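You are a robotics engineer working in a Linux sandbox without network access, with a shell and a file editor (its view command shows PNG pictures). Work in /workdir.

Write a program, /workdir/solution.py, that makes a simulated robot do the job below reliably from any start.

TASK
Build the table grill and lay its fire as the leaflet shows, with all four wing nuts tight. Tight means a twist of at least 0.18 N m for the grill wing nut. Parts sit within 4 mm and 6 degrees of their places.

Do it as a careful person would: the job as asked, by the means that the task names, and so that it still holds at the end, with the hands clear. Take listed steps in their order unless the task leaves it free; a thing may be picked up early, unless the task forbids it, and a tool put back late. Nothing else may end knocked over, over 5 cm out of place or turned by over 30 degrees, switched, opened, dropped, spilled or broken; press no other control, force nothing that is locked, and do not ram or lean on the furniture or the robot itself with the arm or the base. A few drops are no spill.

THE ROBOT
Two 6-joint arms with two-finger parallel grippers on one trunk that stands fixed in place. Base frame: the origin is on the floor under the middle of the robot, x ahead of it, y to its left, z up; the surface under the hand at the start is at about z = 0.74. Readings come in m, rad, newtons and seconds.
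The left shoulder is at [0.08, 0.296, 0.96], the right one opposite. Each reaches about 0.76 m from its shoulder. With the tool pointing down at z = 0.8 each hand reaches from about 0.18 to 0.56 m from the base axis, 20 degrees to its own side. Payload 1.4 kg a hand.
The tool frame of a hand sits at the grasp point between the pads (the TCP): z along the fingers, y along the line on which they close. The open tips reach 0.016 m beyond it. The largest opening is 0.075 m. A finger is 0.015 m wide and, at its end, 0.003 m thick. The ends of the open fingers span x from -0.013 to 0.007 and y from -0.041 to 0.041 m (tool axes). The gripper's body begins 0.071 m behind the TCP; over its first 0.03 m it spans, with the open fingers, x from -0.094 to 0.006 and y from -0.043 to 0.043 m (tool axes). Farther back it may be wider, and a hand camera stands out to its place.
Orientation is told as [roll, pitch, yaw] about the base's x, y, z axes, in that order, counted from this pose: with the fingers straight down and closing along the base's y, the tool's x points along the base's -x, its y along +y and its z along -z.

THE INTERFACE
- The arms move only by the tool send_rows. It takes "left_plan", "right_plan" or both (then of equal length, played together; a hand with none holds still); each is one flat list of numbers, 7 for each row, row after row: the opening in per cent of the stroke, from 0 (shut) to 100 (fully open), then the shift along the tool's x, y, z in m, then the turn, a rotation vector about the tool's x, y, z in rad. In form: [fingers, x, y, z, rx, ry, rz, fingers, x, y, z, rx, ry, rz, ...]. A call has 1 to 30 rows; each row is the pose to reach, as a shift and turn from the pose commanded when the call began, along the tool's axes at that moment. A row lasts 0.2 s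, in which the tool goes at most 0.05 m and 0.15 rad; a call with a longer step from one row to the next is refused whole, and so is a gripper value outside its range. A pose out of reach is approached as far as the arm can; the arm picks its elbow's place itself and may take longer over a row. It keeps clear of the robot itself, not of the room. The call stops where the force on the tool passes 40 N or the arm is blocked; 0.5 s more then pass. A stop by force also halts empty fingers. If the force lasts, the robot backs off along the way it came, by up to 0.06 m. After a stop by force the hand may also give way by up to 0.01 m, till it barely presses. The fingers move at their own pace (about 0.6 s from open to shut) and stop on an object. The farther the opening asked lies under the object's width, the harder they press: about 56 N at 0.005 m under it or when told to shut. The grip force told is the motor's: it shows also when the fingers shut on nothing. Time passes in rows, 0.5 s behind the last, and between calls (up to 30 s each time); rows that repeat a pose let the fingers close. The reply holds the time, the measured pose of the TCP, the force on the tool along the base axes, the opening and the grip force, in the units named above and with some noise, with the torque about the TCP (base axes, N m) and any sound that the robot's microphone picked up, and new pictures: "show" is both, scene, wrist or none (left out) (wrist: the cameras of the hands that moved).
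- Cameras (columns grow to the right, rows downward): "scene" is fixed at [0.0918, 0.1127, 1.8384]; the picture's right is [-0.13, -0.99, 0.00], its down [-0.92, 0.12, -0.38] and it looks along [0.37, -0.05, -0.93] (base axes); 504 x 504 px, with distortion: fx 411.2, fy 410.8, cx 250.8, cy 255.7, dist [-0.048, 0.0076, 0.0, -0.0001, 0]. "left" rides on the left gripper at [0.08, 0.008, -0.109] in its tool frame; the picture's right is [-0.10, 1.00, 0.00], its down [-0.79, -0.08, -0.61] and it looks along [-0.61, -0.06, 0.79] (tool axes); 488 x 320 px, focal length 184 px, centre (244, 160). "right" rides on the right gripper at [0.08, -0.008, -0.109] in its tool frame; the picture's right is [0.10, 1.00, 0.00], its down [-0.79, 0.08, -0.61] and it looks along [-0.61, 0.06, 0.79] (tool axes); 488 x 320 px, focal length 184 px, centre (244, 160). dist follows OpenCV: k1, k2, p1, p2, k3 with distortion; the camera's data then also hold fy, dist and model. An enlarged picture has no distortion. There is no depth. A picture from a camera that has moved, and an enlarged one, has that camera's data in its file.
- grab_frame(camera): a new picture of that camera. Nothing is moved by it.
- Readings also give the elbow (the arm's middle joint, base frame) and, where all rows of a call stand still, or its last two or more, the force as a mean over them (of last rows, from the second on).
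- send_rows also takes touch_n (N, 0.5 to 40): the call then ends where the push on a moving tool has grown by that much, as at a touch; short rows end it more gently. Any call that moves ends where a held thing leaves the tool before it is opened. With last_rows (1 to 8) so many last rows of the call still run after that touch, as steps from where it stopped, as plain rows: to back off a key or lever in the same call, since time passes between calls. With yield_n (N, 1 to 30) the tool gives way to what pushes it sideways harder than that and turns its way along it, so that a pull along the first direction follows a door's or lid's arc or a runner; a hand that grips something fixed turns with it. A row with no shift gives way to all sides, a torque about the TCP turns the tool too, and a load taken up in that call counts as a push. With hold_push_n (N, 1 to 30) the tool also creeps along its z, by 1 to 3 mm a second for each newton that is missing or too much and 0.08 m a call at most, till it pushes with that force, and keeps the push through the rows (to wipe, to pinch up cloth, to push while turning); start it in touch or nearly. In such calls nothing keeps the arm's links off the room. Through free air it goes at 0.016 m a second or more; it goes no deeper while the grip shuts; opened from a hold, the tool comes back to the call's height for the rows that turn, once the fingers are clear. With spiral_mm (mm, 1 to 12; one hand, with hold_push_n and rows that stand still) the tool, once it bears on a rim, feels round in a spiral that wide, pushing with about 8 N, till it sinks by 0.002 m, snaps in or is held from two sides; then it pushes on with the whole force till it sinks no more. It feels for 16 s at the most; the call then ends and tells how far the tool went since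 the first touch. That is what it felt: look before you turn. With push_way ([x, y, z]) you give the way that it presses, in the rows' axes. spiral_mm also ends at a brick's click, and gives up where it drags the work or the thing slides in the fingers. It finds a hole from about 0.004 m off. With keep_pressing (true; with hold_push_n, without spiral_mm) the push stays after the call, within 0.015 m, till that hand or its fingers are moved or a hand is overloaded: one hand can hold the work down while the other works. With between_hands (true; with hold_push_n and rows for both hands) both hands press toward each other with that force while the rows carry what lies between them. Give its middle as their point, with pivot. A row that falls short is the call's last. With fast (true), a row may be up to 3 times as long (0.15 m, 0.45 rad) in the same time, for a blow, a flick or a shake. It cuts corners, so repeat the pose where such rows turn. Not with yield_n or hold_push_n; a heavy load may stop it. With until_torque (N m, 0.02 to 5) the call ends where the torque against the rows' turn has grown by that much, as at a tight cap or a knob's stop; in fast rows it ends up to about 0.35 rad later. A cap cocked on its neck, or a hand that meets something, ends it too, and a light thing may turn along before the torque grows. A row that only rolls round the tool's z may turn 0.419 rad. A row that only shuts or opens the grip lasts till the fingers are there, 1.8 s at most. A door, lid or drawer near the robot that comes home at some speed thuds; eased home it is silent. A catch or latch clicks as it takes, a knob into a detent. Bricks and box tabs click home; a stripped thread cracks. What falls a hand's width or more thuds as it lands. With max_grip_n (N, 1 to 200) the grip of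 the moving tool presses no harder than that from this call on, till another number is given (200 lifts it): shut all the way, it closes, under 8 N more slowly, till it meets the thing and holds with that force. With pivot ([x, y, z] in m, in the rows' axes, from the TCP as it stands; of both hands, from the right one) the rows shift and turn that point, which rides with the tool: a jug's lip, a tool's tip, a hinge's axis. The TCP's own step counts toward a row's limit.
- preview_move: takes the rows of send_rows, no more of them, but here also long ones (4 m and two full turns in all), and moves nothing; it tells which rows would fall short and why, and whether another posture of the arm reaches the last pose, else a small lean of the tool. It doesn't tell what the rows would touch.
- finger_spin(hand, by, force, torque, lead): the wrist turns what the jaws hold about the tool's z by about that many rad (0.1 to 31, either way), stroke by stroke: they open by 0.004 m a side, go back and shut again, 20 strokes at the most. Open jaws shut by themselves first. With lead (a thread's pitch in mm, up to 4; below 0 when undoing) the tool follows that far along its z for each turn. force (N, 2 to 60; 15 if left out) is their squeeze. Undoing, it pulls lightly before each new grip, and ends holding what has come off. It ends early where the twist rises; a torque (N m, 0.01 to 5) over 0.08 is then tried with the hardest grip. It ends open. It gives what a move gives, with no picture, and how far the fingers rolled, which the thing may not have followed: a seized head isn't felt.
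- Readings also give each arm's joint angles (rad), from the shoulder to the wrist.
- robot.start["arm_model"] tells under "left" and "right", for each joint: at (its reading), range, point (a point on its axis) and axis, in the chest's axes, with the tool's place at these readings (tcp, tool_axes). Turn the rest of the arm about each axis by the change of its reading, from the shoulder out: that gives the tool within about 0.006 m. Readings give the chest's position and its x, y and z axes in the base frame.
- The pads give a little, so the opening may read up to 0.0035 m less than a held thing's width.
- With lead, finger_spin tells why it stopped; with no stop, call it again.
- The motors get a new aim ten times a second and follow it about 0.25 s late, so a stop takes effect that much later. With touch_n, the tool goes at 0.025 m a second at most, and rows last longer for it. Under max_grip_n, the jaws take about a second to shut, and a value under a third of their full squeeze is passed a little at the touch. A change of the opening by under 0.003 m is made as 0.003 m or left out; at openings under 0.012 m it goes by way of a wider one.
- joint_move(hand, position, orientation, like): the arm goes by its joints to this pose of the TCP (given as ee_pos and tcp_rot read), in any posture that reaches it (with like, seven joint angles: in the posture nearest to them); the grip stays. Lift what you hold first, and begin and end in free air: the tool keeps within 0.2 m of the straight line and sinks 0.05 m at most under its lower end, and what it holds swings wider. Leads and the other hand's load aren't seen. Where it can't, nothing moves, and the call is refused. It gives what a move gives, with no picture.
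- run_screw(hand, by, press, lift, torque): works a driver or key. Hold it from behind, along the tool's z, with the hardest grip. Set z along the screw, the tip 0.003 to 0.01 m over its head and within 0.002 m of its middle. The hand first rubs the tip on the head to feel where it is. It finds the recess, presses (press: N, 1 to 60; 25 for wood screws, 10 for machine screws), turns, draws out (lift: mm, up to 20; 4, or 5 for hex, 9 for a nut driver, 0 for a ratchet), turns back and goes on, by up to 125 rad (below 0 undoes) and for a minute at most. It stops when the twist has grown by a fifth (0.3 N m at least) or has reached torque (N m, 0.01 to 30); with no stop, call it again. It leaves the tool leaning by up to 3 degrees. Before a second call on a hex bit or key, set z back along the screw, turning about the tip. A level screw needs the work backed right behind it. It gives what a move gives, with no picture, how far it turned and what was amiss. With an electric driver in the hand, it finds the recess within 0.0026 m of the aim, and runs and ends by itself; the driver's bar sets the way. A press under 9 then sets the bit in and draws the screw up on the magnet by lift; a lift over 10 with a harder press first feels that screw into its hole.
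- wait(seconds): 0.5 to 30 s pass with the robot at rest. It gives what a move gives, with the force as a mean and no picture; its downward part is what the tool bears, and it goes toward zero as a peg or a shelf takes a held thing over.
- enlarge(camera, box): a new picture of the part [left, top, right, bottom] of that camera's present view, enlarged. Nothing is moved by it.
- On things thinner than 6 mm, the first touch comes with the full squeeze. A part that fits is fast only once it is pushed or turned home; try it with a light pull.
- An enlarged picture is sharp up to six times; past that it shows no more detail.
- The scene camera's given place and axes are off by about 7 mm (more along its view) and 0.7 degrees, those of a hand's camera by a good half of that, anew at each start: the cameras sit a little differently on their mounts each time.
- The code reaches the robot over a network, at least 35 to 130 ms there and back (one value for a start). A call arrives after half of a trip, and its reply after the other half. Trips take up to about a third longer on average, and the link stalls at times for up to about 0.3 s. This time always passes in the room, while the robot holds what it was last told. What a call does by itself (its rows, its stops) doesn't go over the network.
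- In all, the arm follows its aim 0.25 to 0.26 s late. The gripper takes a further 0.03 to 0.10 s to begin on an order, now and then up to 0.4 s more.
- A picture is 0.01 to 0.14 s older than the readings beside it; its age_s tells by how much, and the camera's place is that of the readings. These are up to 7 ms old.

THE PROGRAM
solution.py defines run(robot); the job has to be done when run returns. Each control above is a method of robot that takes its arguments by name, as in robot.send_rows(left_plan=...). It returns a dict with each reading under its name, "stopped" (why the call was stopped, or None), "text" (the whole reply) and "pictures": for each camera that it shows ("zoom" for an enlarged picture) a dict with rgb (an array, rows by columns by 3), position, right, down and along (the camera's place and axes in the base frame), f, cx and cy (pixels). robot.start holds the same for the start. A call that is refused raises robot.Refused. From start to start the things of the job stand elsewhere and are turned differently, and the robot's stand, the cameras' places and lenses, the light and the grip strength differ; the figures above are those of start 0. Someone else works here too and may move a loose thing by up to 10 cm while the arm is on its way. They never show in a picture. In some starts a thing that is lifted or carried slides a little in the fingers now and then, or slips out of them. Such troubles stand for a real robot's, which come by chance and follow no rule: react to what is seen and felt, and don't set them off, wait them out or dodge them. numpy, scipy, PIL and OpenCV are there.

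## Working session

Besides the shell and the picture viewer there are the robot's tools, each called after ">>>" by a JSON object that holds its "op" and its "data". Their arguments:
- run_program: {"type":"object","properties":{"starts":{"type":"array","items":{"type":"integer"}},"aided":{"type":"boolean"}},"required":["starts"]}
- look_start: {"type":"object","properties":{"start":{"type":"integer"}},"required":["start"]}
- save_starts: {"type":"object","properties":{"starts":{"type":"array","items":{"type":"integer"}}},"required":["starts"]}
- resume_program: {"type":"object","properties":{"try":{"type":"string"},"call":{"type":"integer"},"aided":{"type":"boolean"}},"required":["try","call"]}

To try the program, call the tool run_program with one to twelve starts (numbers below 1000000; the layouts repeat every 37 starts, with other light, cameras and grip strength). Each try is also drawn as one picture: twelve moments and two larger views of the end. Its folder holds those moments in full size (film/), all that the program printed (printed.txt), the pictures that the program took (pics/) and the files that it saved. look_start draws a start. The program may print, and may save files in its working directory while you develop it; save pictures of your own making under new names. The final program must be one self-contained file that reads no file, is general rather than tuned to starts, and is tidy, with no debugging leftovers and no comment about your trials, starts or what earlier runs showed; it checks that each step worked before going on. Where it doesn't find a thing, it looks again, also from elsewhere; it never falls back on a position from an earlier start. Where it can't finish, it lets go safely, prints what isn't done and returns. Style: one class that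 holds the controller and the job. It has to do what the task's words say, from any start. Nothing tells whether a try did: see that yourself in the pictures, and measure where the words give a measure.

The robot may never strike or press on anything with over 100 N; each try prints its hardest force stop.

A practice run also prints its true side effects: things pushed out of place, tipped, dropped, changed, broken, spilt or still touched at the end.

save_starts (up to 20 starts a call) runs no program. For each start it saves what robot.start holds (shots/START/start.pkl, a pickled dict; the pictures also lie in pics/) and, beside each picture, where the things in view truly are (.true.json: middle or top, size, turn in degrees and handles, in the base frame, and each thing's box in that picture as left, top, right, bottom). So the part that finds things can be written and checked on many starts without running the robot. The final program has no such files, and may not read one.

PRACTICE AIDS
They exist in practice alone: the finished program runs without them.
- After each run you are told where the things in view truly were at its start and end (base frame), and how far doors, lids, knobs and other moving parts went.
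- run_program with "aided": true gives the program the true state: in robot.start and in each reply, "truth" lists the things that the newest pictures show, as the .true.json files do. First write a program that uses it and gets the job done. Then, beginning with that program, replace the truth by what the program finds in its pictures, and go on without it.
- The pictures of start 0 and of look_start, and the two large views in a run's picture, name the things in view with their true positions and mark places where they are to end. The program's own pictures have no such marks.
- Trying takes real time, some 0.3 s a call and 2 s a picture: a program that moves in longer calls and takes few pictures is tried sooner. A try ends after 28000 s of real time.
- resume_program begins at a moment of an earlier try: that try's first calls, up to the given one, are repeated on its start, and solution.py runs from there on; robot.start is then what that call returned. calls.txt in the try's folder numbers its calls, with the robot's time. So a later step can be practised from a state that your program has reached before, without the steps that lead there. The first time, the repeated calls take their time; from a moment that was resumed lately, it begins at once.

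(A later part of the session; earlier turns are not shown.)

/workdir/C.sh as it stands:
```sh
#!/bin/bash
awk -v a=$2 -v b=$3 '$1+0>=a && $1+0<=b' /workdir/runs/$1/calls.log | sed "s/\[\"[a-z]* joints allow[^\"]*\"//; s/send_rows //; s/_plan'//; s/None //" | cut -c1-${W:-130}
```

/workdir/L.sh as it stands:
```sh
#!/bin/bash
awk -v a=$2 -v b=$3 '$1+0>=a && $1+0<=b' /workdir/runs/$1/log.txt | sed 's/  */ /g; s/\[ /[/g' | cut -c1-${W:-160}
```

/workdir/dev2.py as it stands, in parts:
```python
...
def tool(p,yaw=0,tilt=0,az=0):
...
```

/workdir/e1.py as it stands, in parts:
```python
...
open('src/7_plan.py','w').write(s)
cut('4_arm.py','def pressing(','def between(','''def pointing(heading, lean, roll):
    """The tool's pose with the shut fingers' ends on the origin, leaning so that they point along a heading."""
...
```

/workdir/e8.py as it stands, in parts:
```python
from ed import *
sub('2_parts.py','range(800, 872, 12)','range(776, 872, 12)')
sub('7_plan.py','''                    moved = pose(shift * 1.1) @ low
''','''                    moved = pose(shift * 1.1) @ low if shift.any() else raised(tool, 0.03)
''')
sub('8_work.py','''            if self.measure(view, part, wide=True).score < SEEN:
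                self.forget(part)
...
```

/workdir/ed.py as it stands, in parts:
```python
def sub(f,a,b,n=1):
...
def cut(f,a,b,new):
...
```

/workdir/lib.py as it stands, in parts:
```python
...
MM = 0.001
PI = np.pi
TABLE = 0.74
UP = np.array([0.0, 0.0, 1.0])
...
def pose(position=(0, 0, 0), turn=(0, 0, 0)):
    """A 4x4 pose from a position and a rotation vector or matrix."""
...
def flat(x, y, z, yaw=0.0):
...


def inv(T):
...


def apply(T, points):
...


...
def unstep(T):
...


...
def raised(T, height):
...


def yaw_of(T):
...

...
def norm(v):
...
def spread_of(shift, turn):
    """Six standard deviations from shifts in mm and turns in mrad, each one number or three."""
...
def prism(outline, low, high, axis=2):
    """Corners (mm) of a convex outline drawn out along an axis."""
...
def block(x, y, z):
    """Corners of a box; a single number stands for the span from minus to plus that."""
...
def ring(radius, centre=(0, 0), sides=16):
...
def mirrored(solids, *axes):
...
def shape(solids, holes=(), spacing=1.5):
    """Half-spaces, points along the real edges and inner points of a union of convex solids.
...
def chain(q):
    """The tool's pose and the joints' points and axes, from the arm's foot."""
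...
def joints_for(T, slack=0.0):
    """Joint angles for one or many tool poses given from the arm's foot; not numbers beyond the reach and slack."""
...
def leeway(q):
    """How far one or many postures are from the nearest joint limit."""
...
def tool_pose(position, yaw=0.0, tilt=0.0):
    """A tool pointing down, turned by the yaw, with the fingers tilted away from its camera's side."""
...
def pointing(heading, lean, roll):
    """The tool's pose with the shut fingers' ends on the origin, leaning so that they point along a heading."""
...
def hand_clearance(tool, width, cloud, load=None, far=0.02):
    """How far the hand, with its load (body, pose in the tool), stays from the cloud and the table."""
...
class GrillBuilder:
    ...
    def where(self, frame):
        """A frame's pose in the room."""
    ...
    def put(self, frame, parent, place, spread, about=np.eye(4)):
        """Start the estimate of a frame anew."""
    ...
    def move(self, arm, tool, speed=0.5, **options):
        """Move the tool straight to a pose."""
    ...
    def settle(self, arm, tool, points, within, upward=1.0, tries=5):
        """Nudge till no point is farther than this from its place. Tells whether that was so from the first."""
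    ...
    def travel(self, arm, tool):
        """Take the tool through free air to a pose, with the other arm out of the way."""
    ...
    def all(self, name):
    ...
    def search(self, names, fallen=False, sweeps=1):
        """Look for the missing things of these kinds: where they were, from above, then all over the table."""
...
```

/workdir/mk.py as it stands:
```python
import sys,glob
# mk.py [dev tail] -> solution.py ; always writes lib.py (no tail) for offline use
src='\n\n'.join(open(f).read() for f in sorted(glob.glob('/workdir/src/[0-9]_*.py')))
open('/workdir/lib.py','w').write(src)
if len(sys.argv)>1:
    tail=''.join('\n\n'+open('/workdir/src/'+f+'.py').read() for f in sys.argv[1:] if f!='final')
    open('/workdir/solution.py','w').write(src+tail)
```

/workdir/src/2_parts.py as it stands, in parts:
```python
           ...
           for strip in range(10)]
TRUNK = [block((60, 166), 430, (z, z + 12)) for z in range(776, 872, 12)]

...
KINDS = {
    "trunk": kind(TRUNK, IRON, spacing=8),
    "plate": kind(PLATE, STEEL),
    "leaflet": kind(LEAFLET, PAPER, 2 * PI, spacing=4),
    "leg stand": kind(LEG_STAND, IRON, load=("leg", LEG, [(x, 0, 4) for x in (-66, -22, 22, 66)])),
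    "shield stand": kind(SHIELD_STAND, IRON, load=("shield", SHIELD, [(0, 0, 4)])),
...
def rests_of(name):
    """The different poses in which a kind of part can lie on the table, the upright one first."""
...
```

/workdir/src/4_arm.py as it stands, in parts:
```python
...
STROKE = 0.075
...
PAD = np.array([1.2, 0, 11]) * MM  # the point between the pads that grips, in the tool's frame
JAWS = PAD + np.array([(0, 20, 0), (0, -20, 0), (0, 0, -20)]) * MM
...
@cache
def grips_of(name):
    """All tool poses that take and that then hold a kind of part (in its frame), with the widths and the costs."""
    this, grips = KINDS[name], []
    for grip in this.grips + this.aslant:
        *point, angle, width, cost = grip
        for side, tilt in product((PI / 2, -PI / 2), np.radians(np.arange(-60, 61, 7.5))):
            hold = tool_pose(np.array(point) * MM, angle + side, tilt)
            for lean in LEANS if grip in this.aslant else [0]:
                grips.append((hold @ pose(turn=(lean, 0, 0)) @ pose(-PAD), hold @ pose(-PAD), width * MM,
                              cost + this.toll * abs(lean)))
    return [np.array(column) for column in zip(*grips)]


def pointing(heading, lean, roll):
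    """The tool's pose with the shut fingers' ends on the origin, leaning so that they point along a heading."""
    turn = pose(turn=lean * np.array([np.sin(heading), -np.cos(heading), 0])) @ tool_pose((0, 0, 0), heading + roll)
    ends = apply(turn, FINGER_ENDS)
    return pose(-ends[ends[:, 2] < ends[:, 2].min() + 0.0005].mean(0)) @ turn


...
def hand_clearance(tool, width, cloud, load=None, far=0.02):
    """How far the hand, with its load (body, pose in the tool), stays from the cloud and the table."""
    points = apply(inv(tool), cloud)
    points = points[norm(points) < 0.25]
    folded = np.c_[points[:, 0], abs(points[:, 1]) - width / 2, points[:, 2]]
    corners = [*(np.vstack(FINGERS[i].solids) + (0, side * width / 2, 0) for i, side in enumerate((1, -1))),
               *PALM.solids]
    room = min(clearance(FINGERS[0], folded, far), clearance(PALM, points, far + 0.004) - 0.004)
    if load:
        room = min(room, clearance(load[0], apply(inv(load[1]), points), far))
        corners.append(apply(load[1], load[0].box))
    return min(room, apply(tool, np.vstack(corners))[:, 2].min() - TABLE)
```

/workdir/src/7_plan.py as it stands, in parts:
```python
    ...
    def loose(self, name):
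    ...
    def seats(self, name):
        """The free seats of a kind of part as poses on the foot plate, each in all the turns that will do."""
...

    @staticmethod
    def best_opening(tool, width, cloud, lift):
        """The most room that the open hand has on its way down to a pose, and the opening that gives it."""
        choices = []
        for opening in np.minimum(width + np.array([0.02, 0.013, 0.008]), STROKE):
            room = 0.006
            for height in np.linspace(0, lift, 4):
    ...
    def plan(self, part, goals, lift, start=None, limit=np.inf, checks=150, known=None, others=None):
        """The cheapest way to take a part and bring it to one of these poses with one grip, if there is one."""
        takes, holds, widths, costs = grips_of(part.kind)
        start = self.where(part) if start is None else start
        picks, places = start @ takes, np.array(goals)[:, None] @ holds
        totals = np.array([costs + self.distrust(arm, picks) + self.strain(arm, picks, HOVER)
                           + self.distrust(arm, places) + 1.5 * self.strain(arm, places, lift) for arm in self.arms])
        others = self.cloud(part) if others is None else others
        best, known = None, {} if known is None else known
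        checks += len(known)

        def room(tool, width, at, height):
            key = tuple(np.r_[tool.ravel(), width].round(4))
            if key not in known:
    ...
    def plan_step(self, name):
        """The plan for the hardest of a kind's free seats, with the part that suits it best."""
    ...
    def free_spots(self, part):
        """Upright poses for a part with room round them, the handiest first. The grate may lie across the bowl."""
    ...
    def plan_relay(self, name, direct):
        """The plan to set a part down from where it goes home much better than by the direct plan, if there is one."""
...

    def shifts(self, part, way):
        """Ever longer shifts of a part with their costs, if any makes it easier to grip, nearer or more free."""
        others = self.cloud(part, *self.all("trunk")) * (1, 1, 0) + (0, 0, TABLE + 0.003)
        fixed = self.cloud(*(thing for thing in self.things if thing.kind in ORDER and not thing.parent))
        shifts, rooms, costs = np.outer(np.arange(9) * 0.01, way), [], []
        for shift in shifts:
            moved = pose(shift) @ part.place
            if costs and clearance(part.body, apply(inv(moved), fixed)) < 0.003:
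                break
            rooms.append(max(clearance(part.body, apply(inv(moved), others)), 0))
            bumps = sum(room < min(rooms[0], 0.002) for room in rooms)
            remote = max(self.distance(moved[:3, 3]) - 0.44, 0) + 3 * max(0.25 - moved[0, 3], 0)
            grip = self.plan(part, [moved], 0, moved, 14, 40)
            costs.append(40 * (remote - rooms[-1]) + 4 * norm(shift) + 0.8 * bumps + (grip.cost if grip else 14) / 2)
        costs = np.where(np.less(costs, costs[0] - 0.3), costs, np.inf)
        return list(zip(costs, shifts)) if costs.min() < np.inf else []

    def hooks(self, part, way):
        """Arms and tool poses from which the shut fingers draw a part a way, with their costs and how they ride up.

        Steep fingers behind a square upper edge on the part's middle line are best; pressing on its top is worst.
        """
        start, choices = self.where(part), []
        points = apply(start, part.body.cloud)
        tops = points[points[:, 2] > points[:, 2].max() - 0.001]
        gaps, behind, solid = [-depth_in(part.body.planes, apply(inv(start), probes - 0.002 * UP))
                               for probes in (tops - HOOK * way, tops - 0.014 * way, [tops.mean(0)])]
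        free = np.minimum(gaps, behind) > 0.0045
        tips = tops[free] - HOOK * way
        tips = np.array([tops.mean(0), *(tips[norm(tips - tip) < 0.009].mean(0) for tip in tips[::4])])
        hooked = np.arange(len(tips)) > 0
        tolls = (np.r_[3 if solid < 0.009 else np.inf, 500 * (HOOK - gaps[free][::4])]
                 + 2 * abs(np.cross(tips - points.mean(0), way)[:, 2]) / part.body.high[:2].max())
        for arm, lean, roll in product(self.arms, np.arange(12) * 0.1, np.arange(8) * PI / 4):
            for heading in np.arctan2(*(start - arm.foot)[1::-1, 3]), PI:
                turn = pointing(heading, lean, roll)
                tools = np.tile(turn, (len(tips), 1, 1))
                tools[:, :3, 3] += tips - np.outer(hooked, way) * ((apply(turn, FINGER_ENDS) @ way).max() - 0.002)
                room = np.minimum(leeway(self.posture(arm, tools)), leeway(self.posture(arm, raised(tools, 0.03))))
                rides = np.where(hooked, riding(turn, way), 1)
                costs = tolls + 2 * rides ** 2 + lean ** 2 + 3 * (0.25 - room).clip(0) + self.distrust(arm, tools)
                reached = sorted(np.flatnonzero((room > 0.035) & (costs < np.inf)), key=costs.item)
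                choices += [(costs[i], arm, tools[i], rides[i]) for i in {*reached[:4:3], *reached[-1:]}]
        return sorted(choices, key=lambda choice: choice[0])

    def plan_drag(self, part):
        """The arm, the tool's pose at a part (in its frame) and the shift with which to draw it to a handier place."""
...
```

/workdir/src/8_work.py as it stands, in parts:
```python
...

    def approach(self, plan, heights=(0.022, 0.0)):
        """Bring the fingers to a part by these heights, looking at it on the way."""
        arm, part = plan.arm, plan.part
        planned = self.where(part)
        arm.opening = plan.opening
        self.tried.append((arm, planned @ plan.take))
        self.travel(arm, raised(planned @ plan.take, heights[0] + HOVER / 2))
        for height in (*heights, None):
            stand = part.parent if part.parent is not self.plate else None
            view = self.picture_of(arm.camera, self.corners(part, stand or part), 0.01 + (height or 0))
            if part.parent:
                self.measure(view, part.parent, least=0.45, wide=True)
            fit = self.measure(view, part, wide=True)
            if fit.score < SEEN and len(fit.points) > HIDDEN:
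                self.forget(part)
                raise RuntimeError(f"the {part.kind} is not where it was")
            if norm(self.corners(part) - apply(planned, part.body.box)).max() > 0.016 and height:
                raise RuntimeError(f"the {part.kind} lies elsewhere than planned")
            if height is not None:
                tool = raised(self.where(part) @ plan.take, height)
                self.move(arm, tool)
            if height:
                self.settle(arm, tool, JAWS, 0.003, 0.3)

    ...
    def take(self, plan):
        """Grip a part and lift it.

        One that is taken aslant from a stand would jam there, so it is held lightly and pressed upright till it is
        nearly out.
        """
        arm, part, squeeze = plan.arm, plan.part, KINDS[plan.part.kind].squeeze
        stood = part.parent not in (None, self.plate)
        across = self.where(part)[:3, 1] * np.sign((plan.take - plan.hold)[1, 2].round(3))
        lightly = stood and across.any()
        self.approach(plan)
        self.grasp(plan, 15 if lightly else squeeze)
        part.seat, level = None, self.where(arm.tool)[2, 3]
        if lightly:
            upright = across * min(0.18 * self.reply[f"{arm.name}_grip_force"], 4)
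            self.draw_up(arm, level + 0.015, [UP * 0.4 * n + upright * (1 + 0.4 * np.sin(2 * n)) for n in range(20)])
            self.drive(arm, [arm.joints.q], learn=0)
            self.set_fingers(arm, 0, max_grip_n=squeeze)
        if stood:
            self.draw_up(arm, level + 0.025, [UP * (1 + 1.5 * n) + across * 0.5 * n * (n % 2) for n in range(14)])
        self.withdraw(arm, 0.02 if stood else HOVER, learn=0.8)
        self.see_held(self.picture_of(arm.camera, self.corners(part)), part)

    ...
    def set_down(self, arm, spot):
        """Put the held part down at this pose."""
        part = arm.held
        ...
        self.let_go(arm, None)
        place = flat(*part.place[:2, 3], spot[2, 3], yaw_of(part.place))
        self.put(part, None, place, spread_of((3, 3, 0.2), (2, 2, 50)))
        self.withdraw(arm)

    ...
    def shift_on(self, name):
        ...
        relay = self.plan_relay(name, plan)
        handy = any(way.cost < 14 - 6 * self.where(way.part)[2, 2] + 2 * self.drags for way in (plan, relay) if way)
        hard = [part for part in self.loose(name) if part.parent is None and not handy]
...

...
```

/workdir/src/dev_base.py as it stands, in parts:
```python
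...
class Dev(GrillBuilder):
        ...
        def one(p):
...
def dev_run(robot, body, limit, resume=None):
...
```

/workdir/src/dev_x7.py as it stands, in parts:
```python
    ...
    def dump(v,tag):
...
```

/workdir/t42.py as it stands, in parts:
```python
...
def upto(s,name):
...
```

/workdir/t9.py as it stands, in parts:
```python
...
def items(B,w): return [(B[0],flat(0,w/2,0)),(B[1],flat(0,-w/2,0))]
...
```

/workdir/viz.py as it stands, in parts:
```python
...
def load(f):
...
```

```bash
cd /workdir; for s in 9 4; do grep -E "PLAN (handle|log)|held" runs/056_start$s/log.txt | grep -A1 PLAN | grep -v "^--" | sed 's/  */ /g' | cut -c1-150 | head -12; done; ./L.sh 056_start17 495 632 | grep -v "see " | sed 's/  */ /g' | cut -c1-170 | head -24; head -c 600 runs/056_start4/calls.txt; ls runs/056_start4/o | awk '$1>"1425" && $1<"1465"' | tr '\n' ' '
```

```text
416 341s PLAN handle 23 left cost 2.0 seat [-100. 0.] pad [ 0. -22. 9.] tilt 0 yaws -4 -8 42 42 lean 0.00 from [254.6 370.9]
430 360s held [-1.4 0. -0.3 2.2 -5.7 -0.3] w21.1
485 389s PLAN handle 24 left cost 1.9 seat [100. 0.] pad [ 0. -22. 9.] tilt -0 yaws -75 -8 42 42 lean 0.00 from [214.7 4.7]
500 401s held [-0.9 0. -0.3 -0.1 6.9 8.2] w21.1
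518 431s PLAN handle 19 left cost 1.1 seat [-100. 0.] pad [0. 0. 9.] tilt 7 yaws -89 -0 30 42 lean 0.00 from [270.6 232.9]
534 444s held [ 0. -0. 0.4 -0.6 1.4 1.2] w21.0
572 466s PLAN handle 18 right cost 1.0 seat table pad [0. 0. 9.] tilt 0 yaws 86 60 35 42 lean 0.00 from [217.1 -0.6]
577 484s PLAN handle 18 right cost 1.8 seat table pad [ 0. 22. 9.] tilt 0 yaws 86 60 35 42 lean 0.00 from [217.1 -0.6]
600 513s PLAN handle 34 right cost 2.6 seat table pad [0. 0. 9.] tilt -0 yaws 86 60 35 42 lean 0.00 from [217.8 3.1]
615 538s held [ 0. -0.1 0.2 0.1 -5.4 1.1] w21.0
623 547s PLAN handle 34 left cost 0.8 seat [100. 0.] pad [0. 0. 9.] tilt 0 yaws -120 -0 35 42 lean 0.00 from [259. 20.8]
628 562s PLAN handle 34 left cost 1.0 seat [100. 0.] pad [0. 0. 9.] tilt 0 yaws 60 -0 42 42 lean 0.00 from [259. 20.8]
644 577s held [ -1. -0. -0.7 -2.8 -15.6 2.6] w21.0
1278 1411s PLAN log 21 right cost 2.0 seat [0. 0.] pad [ 0. 0. 15.] tilt 22 yaws 58 89 70 63 lean 0.00 from [ 577.9 -299.2]
1288 1424s held [-1.1 0.1 -2.6 6.1 -8.1 5.8] w49.3
1340 1453s PLAN log 20 right cost 0.7 seat [-52. 0.] pad [ 0. 0. 15.] tilt 15 yaws 30 90 70 63 lean 0.00 from [ 392.9 -264.3]
495 502s anchor moved [1.3 0.8 -2.2]
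499 502s PLAN bowl 35 left cost 8.1 seat [0. 0.] pad [-40. 48.5 28. ] tilt 30 yaws 51 -95 23 23 lean 0.09 from [657.8 596.4]
517 514s TROUBLE bowl RuntimeError('the fingers missed the bowl') ['shift_on', 'mount', 'take', 'take', 'grasp']
519 516s == CHECKPOINT recovered real 599 cpu 60
525 519s PLAN bowl 35 left cost 8.7 seat [0. 0.] pad [0. 48.5 28. ] tilt 37 yaws 50 -95 23 23 lean 0.18 from [656.7 595.9]
553 537s held [-0.2 -0. 1.1 -1.3 -0.9 -2.1] w2.9
555 545s anchor moved [0.2 1.4 -5.2]
581 559s lower [0. 0. 8.] -> [5.3 -1.5 28.2 0.2 6.5 9.5] F7 
603 573s lower [-3. 0.9 8.2] -> [1.5 -1.9 12.3 -15.9 -22.1 6. ] F-2 
608 575s lower [-0. -0. -2.] -> [1.8 1.7 2.1 -0.8 -12.6 -1.5] F-3 
613 578s lower [-0. -0. -7.] -> [1.1 0.8 0.6 -0.6 -0.9 3.4] F-1 
620 582s sitting [('bowl', 0.77, True)]
620 582s RESULT [-0.9 0.8 -0.1 -1.3 -0.1 1.7] 
620 582s == CHECKPOINT piece bowl real 694 cpu 66
620 582s == CHECKPOINT DONE bowl real 694 cpu 66
620 582s PLAN handle 23 left cost 1.2 seat [-100. 0.] pad [0. 0. 9.] tilt 7 yaws -114 -5 30 42 lean 0.00 from [350.4 171.5]
622 587s anchor moved [-1.4 1.9 -1.4]
630 590s FORGET handle 23 [350.7 172.1 740. ]
630 590s TROUBLE handle RuntimeError('the handle is not where it was') ['shift_on', 'mount', 'take', 'take', 'approach']
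632 593s scan [350.7 172.1]
1 0.8 s joint_move
2 4.2 s send_rows
3 5.0 s joint_move
4 9.5 s send_rows
5 9.6 s enlarge
6 9.7 s enlarge
7 9.9 s enlarge
8 10.0 s enlarge
9 10.1 s enlarge
10 10.2 s enlarge
11 10.4 s enlarge
12 10.5 s enlarge
13 10.7 s enlarge
14 28.8 s send_rows
15 29.6 s joint_move
16 30.4 s send_rows
17 30.6 s enlarge
18 31.9 s send_rows
19 32.0 s enlarge
20 33.1 s send_rows
21 33.2 s enlarge
22 37.9 s send_rows
23 38.8 s joint_move
24 38.9 s enlarge
25 39.0 s enlarge
26 44.3 s send_rows
27 45.2 s joint_move
28 45.3 s enlarge
29 45.4 s enlarge
30 47.1 s send_rows
31 48.0 s joint_move
32 48.1 s enlarge
33 41428.jpg 1438.jpg 1445.jpg 1447.jpg 1449.jpg 1461.jpg 1464.jpg 
```

```bash
cd /workdir; cat mont.py; python3 - <<'E'
import cv2,numpy as np
def ld(p,h=400):
    im=cv2.imread(p); return cv2.resize(im,None,fx=h/im.shape[0],fy=h/im.shape[0],interpolation=cv2.INTER_AREA)
rows=[[ld('runs/056_start4/o/%s.jpg'%n) for n in ('1438','1461')],[ld('runs/056_start17/o/%s.jpg'%n) for n in ('0630','0638')]]
rows=[np.hstack(r) for r in rows]; w=max(r.shape[1] for r in rows)
cv2.imwrite('v/b.jpg',np.vstack([np.pad(r,((0,0),(0,w-r.shape[1]),(0,0))) for r in rows]))
E
```

```text
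import sys, cv2, numpy as np
# usage: mont.py out cols scale files...
out, cols, sc = sys.argv[1], int(sys.argv[2]), float(sys.argv[3])
ims=[cv2.imread(f) for f in sys.argv[4:]]
names=sys.argv[4:]
ims=[cv2.resize(i,None,fx=sc,fy=sc,interpolation=cv2.INTER_CUBIC if sc>1 else cv2.INTER_AREA) for i in ims]
h=max(i.shape[0] for i in ims); w=max(i.shape[1] for i in ims)
rows=(len(ims)+cols-1)//cols
M=np.zeros((rows*h,cols*w,3),np.uint8)
for k,i in enumerate(ims):
    r,c=divmod(k,cols); M[r*h:r*h+i.shape[0],c*w:c*w+i.shape[1]]=i
    cv2.putText(M,names[k].split('/')[-1][:-4],(c*w+3,r*h+12),0,0.4,(0,255,255),1)
cv2.imwrite(out,M)
```

View /workdir/v/b.jpg

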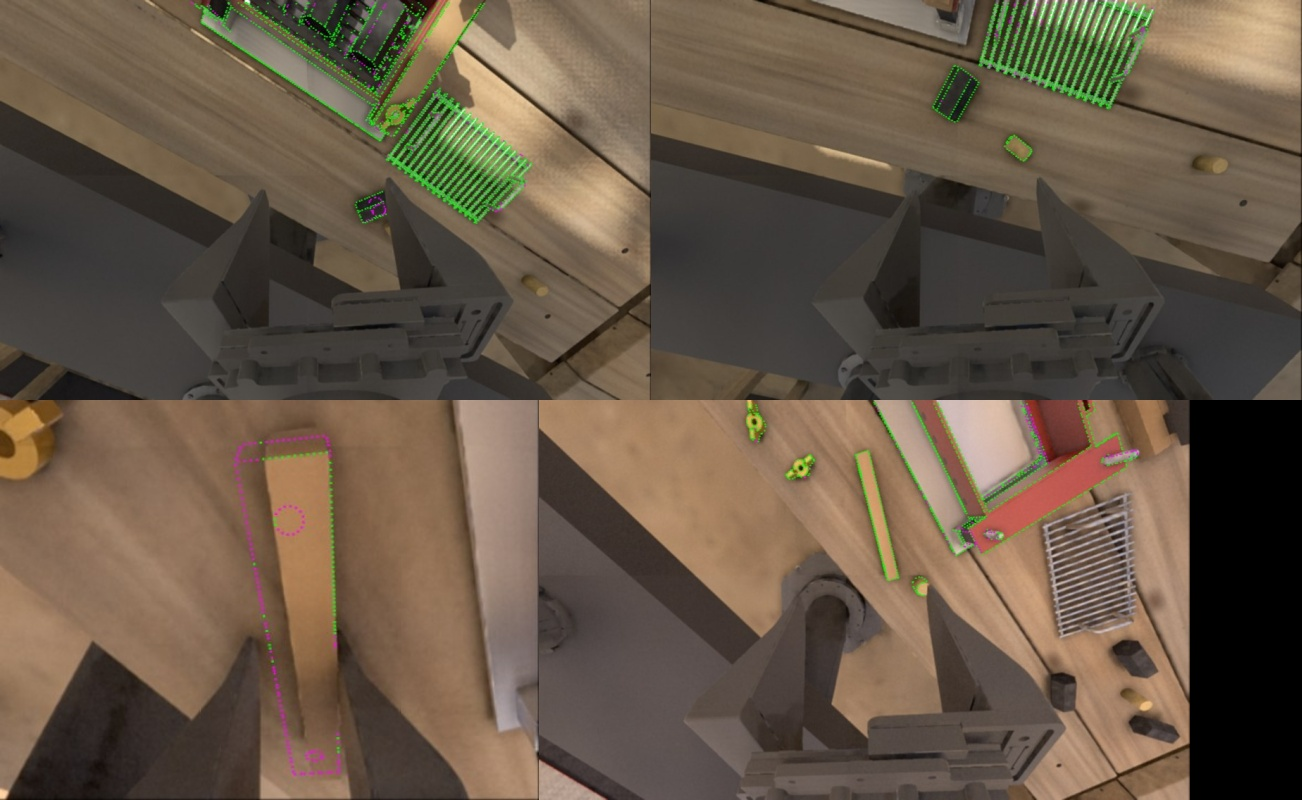

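```bash
cd /workdir; ./L.sh 056_start17 621 631 | sed 's/  */ /g' | cut -c1-150; ./C.sh 056_start17 621 631 | cut -c1-150; echo; ./L.sh 056_start17 510 517 | sed 's/  */ /g' | cut -c1-130;  ./C.sh 056_start17 515 517 | cut -c1-150; echo; ./L.sh 056_start4 1439 1452 | sed 's/  */ /g' | cut -c1-150;  ./C.sh 056_start4 1448 1452 | cut -c1-190
```

```text
622 587s anchor moved [-1.4 1.9 -1.4]
624 587s see handle 23 0.90 197 [-0.6 1.3 -0.8 2.6 2.5 1.4] m0.7
627 589s see handle 23 0.89 201 [-0.3 1.5 -0.2 2. 1.1 3.2] m1.4
630 590s see handle 23 0.28 186 [5.5 -1. 2.4 -1.6 -13.8 -1. ] m3.2
630 590s FORGET handle 23 [350.7 172.1 740. ]
630 590s TROUBLE handle RuntimeError('the handle is not where it was') ['shift_on', 'mount', 'take', 'take', 'approach']
621 586.1 {'left: 9} [1.7, 1.0, 1.9] [0.0, 0.11, -0.07] 0.0298 0.1 ]
622 587.0 joint_move {'hand': 'left'} [1.8, -0.7, 2.4] [-0.01, 0.17, 0.04] 0.0298 0.1 []
625 588.6 {'left: 3} [-1.0, -0.6, 1.4] [-0.03, 0.16, 0.06] 0.0298 0.1 ]
628 590.1 {'left: 3} [-1.4, -0.8, 3.2] [-0.02, 0.1, 0.07] 0.0298 0.0 ]
631 591.5 {'left: 1} [0.3, -0.8, 2.5] [-0.06, 0.01, 0.03] 0.0398 0.1 ]

511 510s see bowl 35 0.75 761 [0.7 0.6 0.4 -1.1 -0.2 0.6] m0.7
516 512s see bowl 35 0.70 729 [0.5 -0.3 1.7 0.7 -2. -0.3] m1.0
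517 514s TROUBLE bowl RuntimeError('the fingers missed the bowl') ['shift_on', 'mount', 'take', 'take', 'grasp']
517 513.8 {'left: 1, 'max_grip_n': 200} [-1.1, -0.5, -0.2] [0.1, -0.02, -0.01] 0.0096 59.8 ]

1439 1549s STOP out of reach
1439 1549s TROUBLE log RuntimeError('the left arm was stopped on its way: out of reach') ['shift_on', 'mount', 'take', 'take', 'approach', 'travel']
1442 1552s == CHECKPOINT recovered real 2206 cpu 131
1442 1552s PLAN log 35 left cost 2.4 seat [52. 0.] pad [0. 0. 15.] tilt 7 yaws 55 -90 70 63 lean 0.00 from [266.3 -58.6]
1445 1563s see log 35 0.81 141 [-0.6 0.3 0.7 -0.2 0.7 -7.7] m0.5
1447 1564s see log 35 0.66 181 [-0.5 0.1 0.1 0.7 2. -1.4] m0.5
1449 1566s see log 35 0.58 183 [-0.5 0.3 0.3 0.9 4.5 0.7] m0.9
1451 1570s FORGET log 35 [265.9 -58.3 785.1]
1451 1570s TROUBLE log RuntimeError('the log slipped out of the fingers') ['shift_on', 'mount', 'take', 'take', 'withdraw', 'move', 'move', 'drive', '
1448 1565.6 {'left: 3} [-0.9, 0.4, 1.9] [0.1, -0.03, 0.01] 0.0708 0.0 ]
1450 1567.8 {'left: 1, 'max_grip_n': 25} [-1.4, 1.0, 2.2] [0.0, -0.09, 0.05] 0.0493 21.1 ]
1451 1570.3 {'left: 5} stopped in row 5 (left hand): the held thing left the tool; the commanded pose is now the measured one [-0.
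1452 1571.2 joint_move {'hand': 'left'} [0.0, 0.6, -1.0] [0.01, -0.07, 0.01] 0.0042 0.0 []
```

```bash
cd /workdir; cat > src/dev_x13.py <<'E'
def body(d):
    rng=np.random.default_rng(int(d.robot.start['left_ee_pos'][0]*1e4)); out=[]; t0=time.time()
    for arm in d.arms:
        d.travel(arm,tool_pose((0.36,0.2*arm.side,0.95)))
        q0=arm.aim; back=inv(chain(q0)[0]); n=0
        for k in range(40000):
            if n>=450 or time.time()-t0>700: break
            T=pose((0.33,rng.uniform(-.2,.45)*arm.side,rng.uniform(.745,.86)))@pointing(rng.uniform(-PI,PI),rng.uniform(0,1)**1.5*.9,rng.uniform(-PI,PI))
            Ts=np.array([pose((-.02*i,0,0))@T for i in range(12)]); qs=joints_for(inv(arm.foot)@Ts)
            ok=leeway(qs)>.02; m=len(ok) if ok.all() else int(np.argmin(ok))
            if m<8: continue
            path=[*np.linspace(q0,qs[0],15)[1:],*qs[1:m]]
            rows=[(100,*unstep(back@chain(q)[0])) for q in path]
            if k%2: rows=[(0,*r[1:]) for r in rows]
            try: txt=d.robot.r.preview_move(**{arm.name+'_plan':np.ravel(rows).tolist()})['text']
            except d.robot.Refused as e: txt='REFUSED '+str(e)
            out.append((arm.side,arm.foot,np.array(path),rows[0][0],txt)); n+=1
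    pickle.dump(out,open('prev.pkl','wb'))
def run(robot): dev_run(robot,body,900)
E
python3 mk.py dev_base dev_show dev_x13
```

```text
(no output)
```

>>> {"op": "run_program", "data": {"starts": [0]}}

```text
start 0: the program ran to its end; ended at 59 s after 908 calls; force stops 0; side effects: none; picture: runs/057_start0/film.png
truly, at the start (base frame, m): grill foot plate middle [0.464, 0.054, 0.752], turned 90.0 degrees; ash pan middle [0.373, 0.306, 0.748], turned -151.0 degrees; grill leg middle [0.585, 0.231, 0.789], turned -90.0 degrees; grill leg middle [0.585, 0.187, 0.789], turned -90.0 degrees; grill leg middle [0.585, 0.143, 0.789], turned -90.0 degrees; grill leg middle [0.585, 0.099, 0.789], turned -90.0 degrees; fire bowl middle [0.59, 0.388, 0.762], turned 98.0 degrees; grill handle middle [0.304, -0.079, 0.747], turned 16.0 degrees; grill handle middle [0.262, 0.161, 0.747], turned 0.0 degrees; charcoal grate middle [0.587, -0.216, 0.747], turned -79.0 degrees; charcoal log middle [0.278, -0.306, 0.754], turned -96.0 degrees; charcoal log middle [0.357, -0.362, 0.754], turned 96.0 degrees; charcoal log middle [0.436, -0.35, 0.754], turned 157.0 degrees; wood-wool firelighter middle [0.292, -0.183, 0.755], turned 140.0 degrees; wood-wool firelighter middle [0.3, -0.243, 0.755], turned -170.0 degrees; cooking rack middle [0.423, -0.176, 0.759], turned -103.0 degrees
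truly, at the end (base frame, m): grill foot plate middle [0.464, 0.054, 0.752], turned 90.0 degrees; ash pan middle [0.373, 0.306, 0.748], turned -151.0 degrees; grill leg middle [0.585, 0.231, 0.789], turned -90.0 degrees; grill leg middle [0.585, 0.187, 0.789], turned -90.0 degrees; grill leg middle [0.585, 0.143, 0.789], turned -90.0 degrees; grill leg middle [0.585, 0.099, 0.789], turned -90.0 degrees; fire bowl middle [0.59, 0.388, 0.762], turned 98.0 degrees; grill handle middle [0.304, -0.079, 0.747], turned 16.0 degrees; grill handle middle [0.262, 0.161, 0.747], turned 0.0 degrees; charcoal grate middle [0.587, -0.216, 0.747], turned -79.0 degrees; charcoal log middle [0.278, -0.306, 0.754], turned -96.0 degrees; charcoal log middle [0.357, -0.362, 0.754], turned 96.0 degrees; charcoal log middle [0.436, -0.35, 0.754], turned 157.0 degrees; wood-wool firelighter middle [0.292, -0.183, 0.755], turned 140.0 degrees; wood-wool firelighter middle [0.3, -0.243, 0.755], turned -170.0 degrees; cooking rack middle [0.423, -0.176, 0.759], turned -103.0 degrees
```

```bash
cd /workdir; python3 - <<'E'
import pickle,re,collections
o=pickle.load(open('runs/057_start0/prev.pkl','rb')); print(len(o))
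c=collections.Counter(re.sub(r'-?[\d.]+(, )?','',x[4])[:170] for x in o)
for k,v in c.most_common(6): print(v,k)
for x in o[:3]: print(len(x[2]),x[4][:420])
E
```

```text
900
445 right hand would fall short: row  (row : the arm would meet the robot's body; short by  m and  rad; no clear posture reaches the last pose from here)
440 left hand would fall short: row  (row : the arm would meet the robot's body; short by  m and  rad; no clear posture reaches the last pose from here)
4 every row is in reach
4 left hand would fall short: row  (row : the arm would meet the robot's body; short by  m and  rad; no clear posture reaches the last pose from here; it does with the tool
4 right hand would fall short: row  (row : the arm would meet the robot's body; short by  m and  rad; no clear posture reaches the last pose from here; it does with the too
3 left hand would fall short: row  (row : joint  at its end ( is at the shoulder); short by  m and  rad; no clear posture reaches the last pose from here)
25 left hand would fall short: row 21, 22, 23, 24, 25 (row 21: the arm would meet the robot's body; short by 0.016 m and 0.0 rad; no clear posture reaches the last pose from here)
25 left hand would fall short: row 19, 20, 21, 22, 23, 24, 25 (row 19: the arm would meet the robot's body; short by 0.016 m and 0.0 rad; no clear posture reaches the last pose from here)
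25 left hand would fall short: row 22, 23, 24, 25 (row 22: the arm would meet the robot's body; short by 0.01 m and 0.0 rad; no clear posture reaches the last pose from here)
```

```bash
cd /workdir; python3 mk.py; cat > t46.py <<'E'
from lib import *
import pickle,re
np.set_printoptions(precision=0,suppress=True,linewidth=200)
o=pickle.load(open('runs/057_start0/prev.pkl','rb')); D=[]
for side,foot,path,op,txt in o:
    m=re.search(r"\(row (\d+): the arm would meet the robot's body; short by ([\d.]+) m",txt)
    if m and int(m[1])>14:
        T=pose((float(m[2]),0,0))@foot@chain(path[int(m[1])-1])[0]; D.append((side,foot,T,joints_for(inv(foot)@T),op,float(m[2])))
if __name__=='__main__':
  import collections; print(len(D),sorted(collections.Counter(d[5] for d in D).items()))
  tr=shape([block((60,166),430,(z,z+12)) for z in range(800,872,12)],spacing=8).cloud
  for op in (0,100):
    for w in (0,.075):
        r=np.array([hand_clearance(raised(d[2],.1),w,tr+(0,0,.1),far=.06) for d in D if d[4]==op])*1000
        print(op,w,np.percentile(r,[0,5,25,50,75,90,95,99,100]))
E
python3 t46.py
```

```text
893 [(0.004, 50), (0.005, 50), (0.006, 54), (0.007, 44), (0.008, 26), (0.009, 47), (0.01, 57), (0.011, 40), (0.012, 57), (0.013, 21), (0.014, 48), (0.015, 48), (0.016, 55), (0.017, 62), (0.018, 20), (0.019, 58), (0.02, 27), (0.021, 56), (0.022, 55), (0.023, 17), (0.024, 1)]
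0 0 [-29. -18.  -3.   5.  13.  21.  25.  32.  42.]
0 0.075 [-29. -18.  -6.  -2.  -1.   1.   2.  26.  42.]
100 0 [-23. -14.  -2.   6.  12.  20.  23.  31.  44.]
100 0.075 [-23. -14.  -6.  -3.  -1.   1.   3.  20.  44.]
```

```bash
cd /workdir; cat > t47.py <<'E'
from t46 import *
tr=shape([block((60,166),430,(z,z+12)) for z in range(800,872,12)],spacing=8).cloud
R=sorted([(hand_clearance(raised(d[2],.1),.075,tr+(0,0,.1),far=.06)*1000,i) for i,d in enumerate(D)])[::-1]
for r,i in R[:36:2]:
    side,foot,T,q,op,sh=D[i]; P=apply(foot,chain(q)[1])
    print('%.0f'%r,side,T[:3,3]*1000,'z',T[:3,2]*10,'x',T[:3,0]*10,'j4',P[3]*1000,'j5',P[4]*1000)
E
python3 t47.py | sed 's/  */ /g; s/\. / /g;s/\.\]/]/g'
```

```text
44 1 [233 298 837] z [ 0 0 -10] x [-10 1 -0] j4 [ 267 287 1078] j5 [ 270 287 1004]
39 1 [216 242 871] z [ 1 -1 -10] x [-10 -0 -1] j4 [ 245 256 1113] j5 [ 250 255 1039]
29 -1 [ 241 -339 837] z [ 1 -2 -10] x [-10 1 -1] j4 [ 255 -303 1077] j5 [ 264 -303 1003]
28 -1 [ 252 -210 874] z [ 5 3 -8] x [-9 1 -5] j4 [ 166 -281 1089] j5 [ 207 -273 1028]
26 1 [216 369 869] z [ 0 1 -10] x [-10 -3 -1] j4 [ 246 368 1112] j5 [ 251 370 1038]
23 1 [223 395 841] z [ 1 2 -10] x [-9 -4 -2] j4 [ 239 369 1082] j5 [ 250 373 1009]
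21 -1 [ 217 -275 854] z [ -0 -2 -10] x [-9 -3 1] j4 [ 268 -220 1086] j5 [ 261 -223 1012]
19 1 [215 312 827] z [ 0 1 -10] x [-10 3 0] j4 [ 256 280 1065] j5 [256 280 991]
18 -1 [ 243 -323 832] z [ 3 3 -9] x [-9 4 -2] j4 [ 220 -384 1063] j5 [ 230 -389 990]
17 1 [215 233 836] z [ 0 -0 -10] x [-9 4 -0] j4 [ 256 216 1077] j5 [ 256 216 1003]
16 -1 [ 208 -353 803] z [ -0 -1 -10] x [-9 3 0] j4 [ 259 -356 1042] j5 [ 258 -356 968]
13 1 [204 233 856] z [ -1 -1 -10] x [-9 3 1] j4 [ 266 226 1093] j5 [ 261 228 1019]
12 1 [183 420 860] z [ -0 1 -10] x [-8 -5 -1] j4 [ 219 420 1101] j5 [ 223 423 1027]
10 -1 [ 215 -237 855] z [ 1 4 -9] x [-9 4 1] j4 [ 228 -317 1080] j5 [ 234 -317 1006]
9 1 [213 295 836] z [ 1 1 -10] x [-9 4 0] j4 [ 241 254 1074] j5 [ 243 253 1000]
9 -1 [ 151 -432 843] z [ -0 0 -10] x [-4 9 0] j4 [ 173 -482 1082] j5 [ 171 -479 1008]
7 -1 [ 192 -346 857] z [ 1 -1 -10] x [-10 -2 -0] j4 [ 218 -319 1098] j5 [ 224 -320 1024]
7 1 [223 337 810] z [ 1 3 -10] x [-10 -2 -2] j4 [ 238 299 1050] j5 [246 299 976]
```

```bash
cd /workdir; cat > e9.py <<'E'
from ed import *
sub('2_parts.py','TRUNK = [block((60, 166), 430, (z, z + 12)) for z in range(776, 872, 12)]','''TRUNK = ([block((60, 166), 430, (z, z + 12)) for z in range(776, 872, 12)]
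         + mirrored([prism(ring(72, (60, 300), 8), z, z + 30) for z in range(880, 1000, 30)], 1))''')
sub('4_arm.py','''    """How far the hand, with its load (body, pose in the tool), stays from the cloud and the table."""
    points = apply(inv(tool), cloud)
    points = points[norm(points) < 0.25]
    folded = np.c_[points[:, 0], abs(points[:, 1]) - width / 2, points[:, 2]]
''','''    """How far the hand, with its load (body, pose in the tool), stays from the cloud and the table.

    The robot keeps its fingers off its own trunk as if they were wide open.
    """
    cloud = cloud[norm(cloud - tool[:3, 3]) < 0.25]
    points = apply(inv(tool), cloud)
    trunk = (cloud[:, 0] < 0.167) & (cloud[:, 2] > 0.775)
    folded = np.c_[points[:, 0], abs(points[:, 1]) - np.where(trunk, STROKE, width) / 2, points[:, 2]]
''')
cut('4_arm.py','@cache\ndef grips_of','def pointing(','''@cache
def grips_of(name, fallen=False):
    """All tool poses that take and that then hold a kind of part (in its frame), with the widths and the costs.

    One that has fallen over may be taken from all round, and with the very ends of the fingers.
    """
    this, grips = KINDS[name], []
    tilts = np.radians(np.arange(-180, 180, 7.5) if fallen else np.arange(-60, 61, 7.5))
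    for grip, side, tilt, short in product(this.grips + this.aslant, (PI / 2, -PI / 2), tilts, range(1 + fallen)):
        *point, angle, width, cost = grip
        middle, back = tool_pose(np.array(point) * MM, angle + side, tilt), pose(-PAD - UP * 0.003 * short)
        if hand_clearance(pose(UP) @ middle @ back, (width + 3) * MM, this.body.cloud + UP, far=0.001) > -0.001:
            for lean in LEANS if grip in this.aslant else [0]:
                grips.append((middle @ pose(turn=(lean, 0, 0)) @ back, middle @ back, width * MM,
                              cost + short + this.toll * abs(lean)))
    return [np.array(column) for column in zip(*grips)]


''')
sub('7_plan.py','''        takes, holds, widths, costs = grips_of(part.kind)
        start = self.where(part) if start is None else start
''','''        start = self.where(part) if start is None else start
        takes, holds, widths, costs = grips_of(part.kind, bool(start[2, 2] < 0.95))
''')
sub('7_plan.py','''    def shifts(self''','''    def plan_turn(self, part):
        """The plan to lay a fallen part down in such a way that it can be set upright from there, if there is one."""
        rest = max(rests_of(part.kind), key=lambda rest: rest[2, :3] @ self.where(part)[2, :3])
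        if rest[2, 2] > 0.95 or not self.plan(part, [self.where(part)], 0):
            return None
        for point in islice(dict.fromkeys(tuple(spot[:3, 3]) for spot in self.free_spots(part)), 25):
            uprights, known = [flat(*point, yaw) for yaw in np.arange(12) * PI / 6], {}
            spots = [spot @ rest for spot in uprights if self.plan(part, uprights, 0.025, spot @ rest, 8, 30, known)]
            plan = spots and self.plan(part, spots, 0.025)
            if plan:
                plan.spot = spots[plan.goal]
                return plan
        return None

    def shifts(self''')
sub('7_plan.py','''        costs = np.where(np.less(costs''','''        if self.topples(part, way) and len(costs) > 3:
            costs[3] -= 10
        costs = np.where(np.less(costs''')
sub('7_plan.py','''    def shifts(self''','''    @staticmethod
    def topples(part, way):
        """Whether a part is a handle on its edge, which falls flat when its top is drawn this way."""
        return part.kind == "handle" and abs(part.place[:3, 2] @ way) > 0.96

    def shifts(self''')
sub('7_plan.py','free = np.minimum(gaps, behind) > 0.0045','free = (np.minimum(gaps, behind) > 0.0045) & (not self.topples(part, way))')
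sub('8_work.py','''        handy = any(''','''        if not (plan or relay):
            relay = next(filter(None, map(self.plan_turn, self.loose(name))), None)
        handy = any(''')
sub('8_work.py','''        place = flat(*part.place[:2, 3], spot[2, 3], yaw_of(part.place))
        self.put(part, None, place, spread_of((3, 3, 0.2), (2, 2, 50)))
''','''        place = flat(*part.place[:2, 3], 0, yaw_of(part.place @ inv(spot))) @ flat(*-spot[:2, 3], 0) @ spot
        self.put(part, None, place, spread_of((3, 3, 0.2), (2, 2, 50)), pose(turn=place[:3, :3].T))
''')
sub('8_work.py','''                self.move(arm, tool)
            if height:
                self.settle(arm, tool, JAWS, 0.003, 0.3)''','''                self.move(arm, tool, 0.5 if height else 0.3)
            if height:
                self.settle(arm, tool, JAWS, 0.003 if height > 0.02 else 0.0018, 0.3)''')
sub('8_work.py','''        self.approach(plan)
''','''        self.approach(plan, (0.022, 0.0) if plan.opening > plan.width + 0.015 else (0.026, 0.014, 0.0))
''')
sub('8_work.py','def approach(self, plan, heights=(0.022, 0.0)):','def approach(self, plan, heights):')
E
python3 e9.py; python3 mk.py; cat > t48.py <<'E'
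from t42 import *
np.set_printoptions(precision=0)
name=sys.argv[1]; rng=np.random.default_rng(1)
print(name,[np.r_[r[2,:3]*100,r[2,3]*1000] for r in rests_of(name)])
for rest in rests_of(name)[1:]:
  S=''
  for k in range(int(sys.argv[2])):
    s=int(rng.integers(25)); g=upto(s,name); t0=time.time()
    if not g.loose(name): continue
    part=g.loose(name)[0]
    for o in g.loose(name)[1:]: seat=g.seats(name)[0][0]; o.parent=g.plate; o.place=seat.copy(); o.seat=seat
    part.parent=None
    for _ in range(200):
        part.place=flat(*(g.plate.place[:2,3]+rng.uniform((-.22,-.35),(.15,.35))),TABLE,rng.uniform(-PI,PI))@rest
        c=apply(part.place,part.body.cloud)[::20]; o=g.cloud(part)
        if c[:,0].min()>.2 and norm(c[:,None,:2]-o[::3,:2]).min()>.008 and (abs(apply(inv(g.plate.place),c))[:,:2]>(.12,.075)).any(1).all(): break
    S+=' |%d%s'%(s,part.place[:2,3]*1000)
    for it in range(6):
        p=g.plan_step(name); r=g.plan_relay(name,p); tag='R'
        if not(p or r): r=g.plan_turn(part); tag='T'
        handy=any(w.cost<14-6*part.place[2,2]+2*g.drags for w in (p,r) if w)
        d=not handy and g.plan_drag(part)
        if d:
            g.drags+=1; S+=' D'
            if g.topples(part,d.shift/norm(d.shift)) and abs(norm(d.shift)-.03)<.001: S+='!p%.0f'%d.press; break
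            part.place=pose(d.shift)@part.place
        elif r: S+=' %s%.0f'%(tag,r.cost); part.place=r.spot
        elif p: S+=' M%.0f'%p.cost; break
        else: S+=' NONE'; break
    S+=' %.0fs'%(time.time()-t0)
  print(S,flush=True)
E
(for n in lighter leg handle; do timeout 180 python3 t48.py $n 8; done > /tmp/a.txt 2>&1 & for n in nut log; do timeout 270 python3 t48.py $n 7; done > /tmp/b.txt 2>&1; wait); cat /tmp/a.txt /tmp/b.txt | sed 's/  */ /g; s/\. / /g;s/\.\]/]/g'
```

```text
leg [array([ 0., 0., 100., 0]), array([100., 0., 0., 8])]
 |11[ 522 -180] D T1 R8 M0 22s |12[208 -72] T3 R9 M0 12s |12[ 498 -115] R8 M0 1s |6[557 299] R7 M0 1s |19[518 430] R8 M0 2s |22[234 -11] R9 M0 2s |4[475 363] T1 R8 M0 6s |17[401 -75] R7 M0 1s
handle [array([ 0., 0., 100., 0]), array([-100., 0., 0., 11]), array([ -0., 0., -100., 14])]
 |11[278 155] D!p6 6s |12[224 371] D!p6 8s |7[ 526 -246] D!p6 7s |2[578 391] D!p6 7s |7[ 320 -385] D!p6 6s |11[448 214] D!p6 8s |11[436 259] D!p6 6s |5[341 255] D!p6 6s
nut [array([ 0., 0., 100., 0])]
log [array([ 0., 0., 100., 0]), array([ 0., 100., 0., 25])]
 |11[286 -88] D NONE 31s |12[235 -29] D NONE 42s |12[451 -97] R10 M0 2s |6[638 398] D D NONE 29s |7[ 323 -285] R11 M0 1s |13[248 186] NONE 13s |9[425 398] NONE 10s
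```

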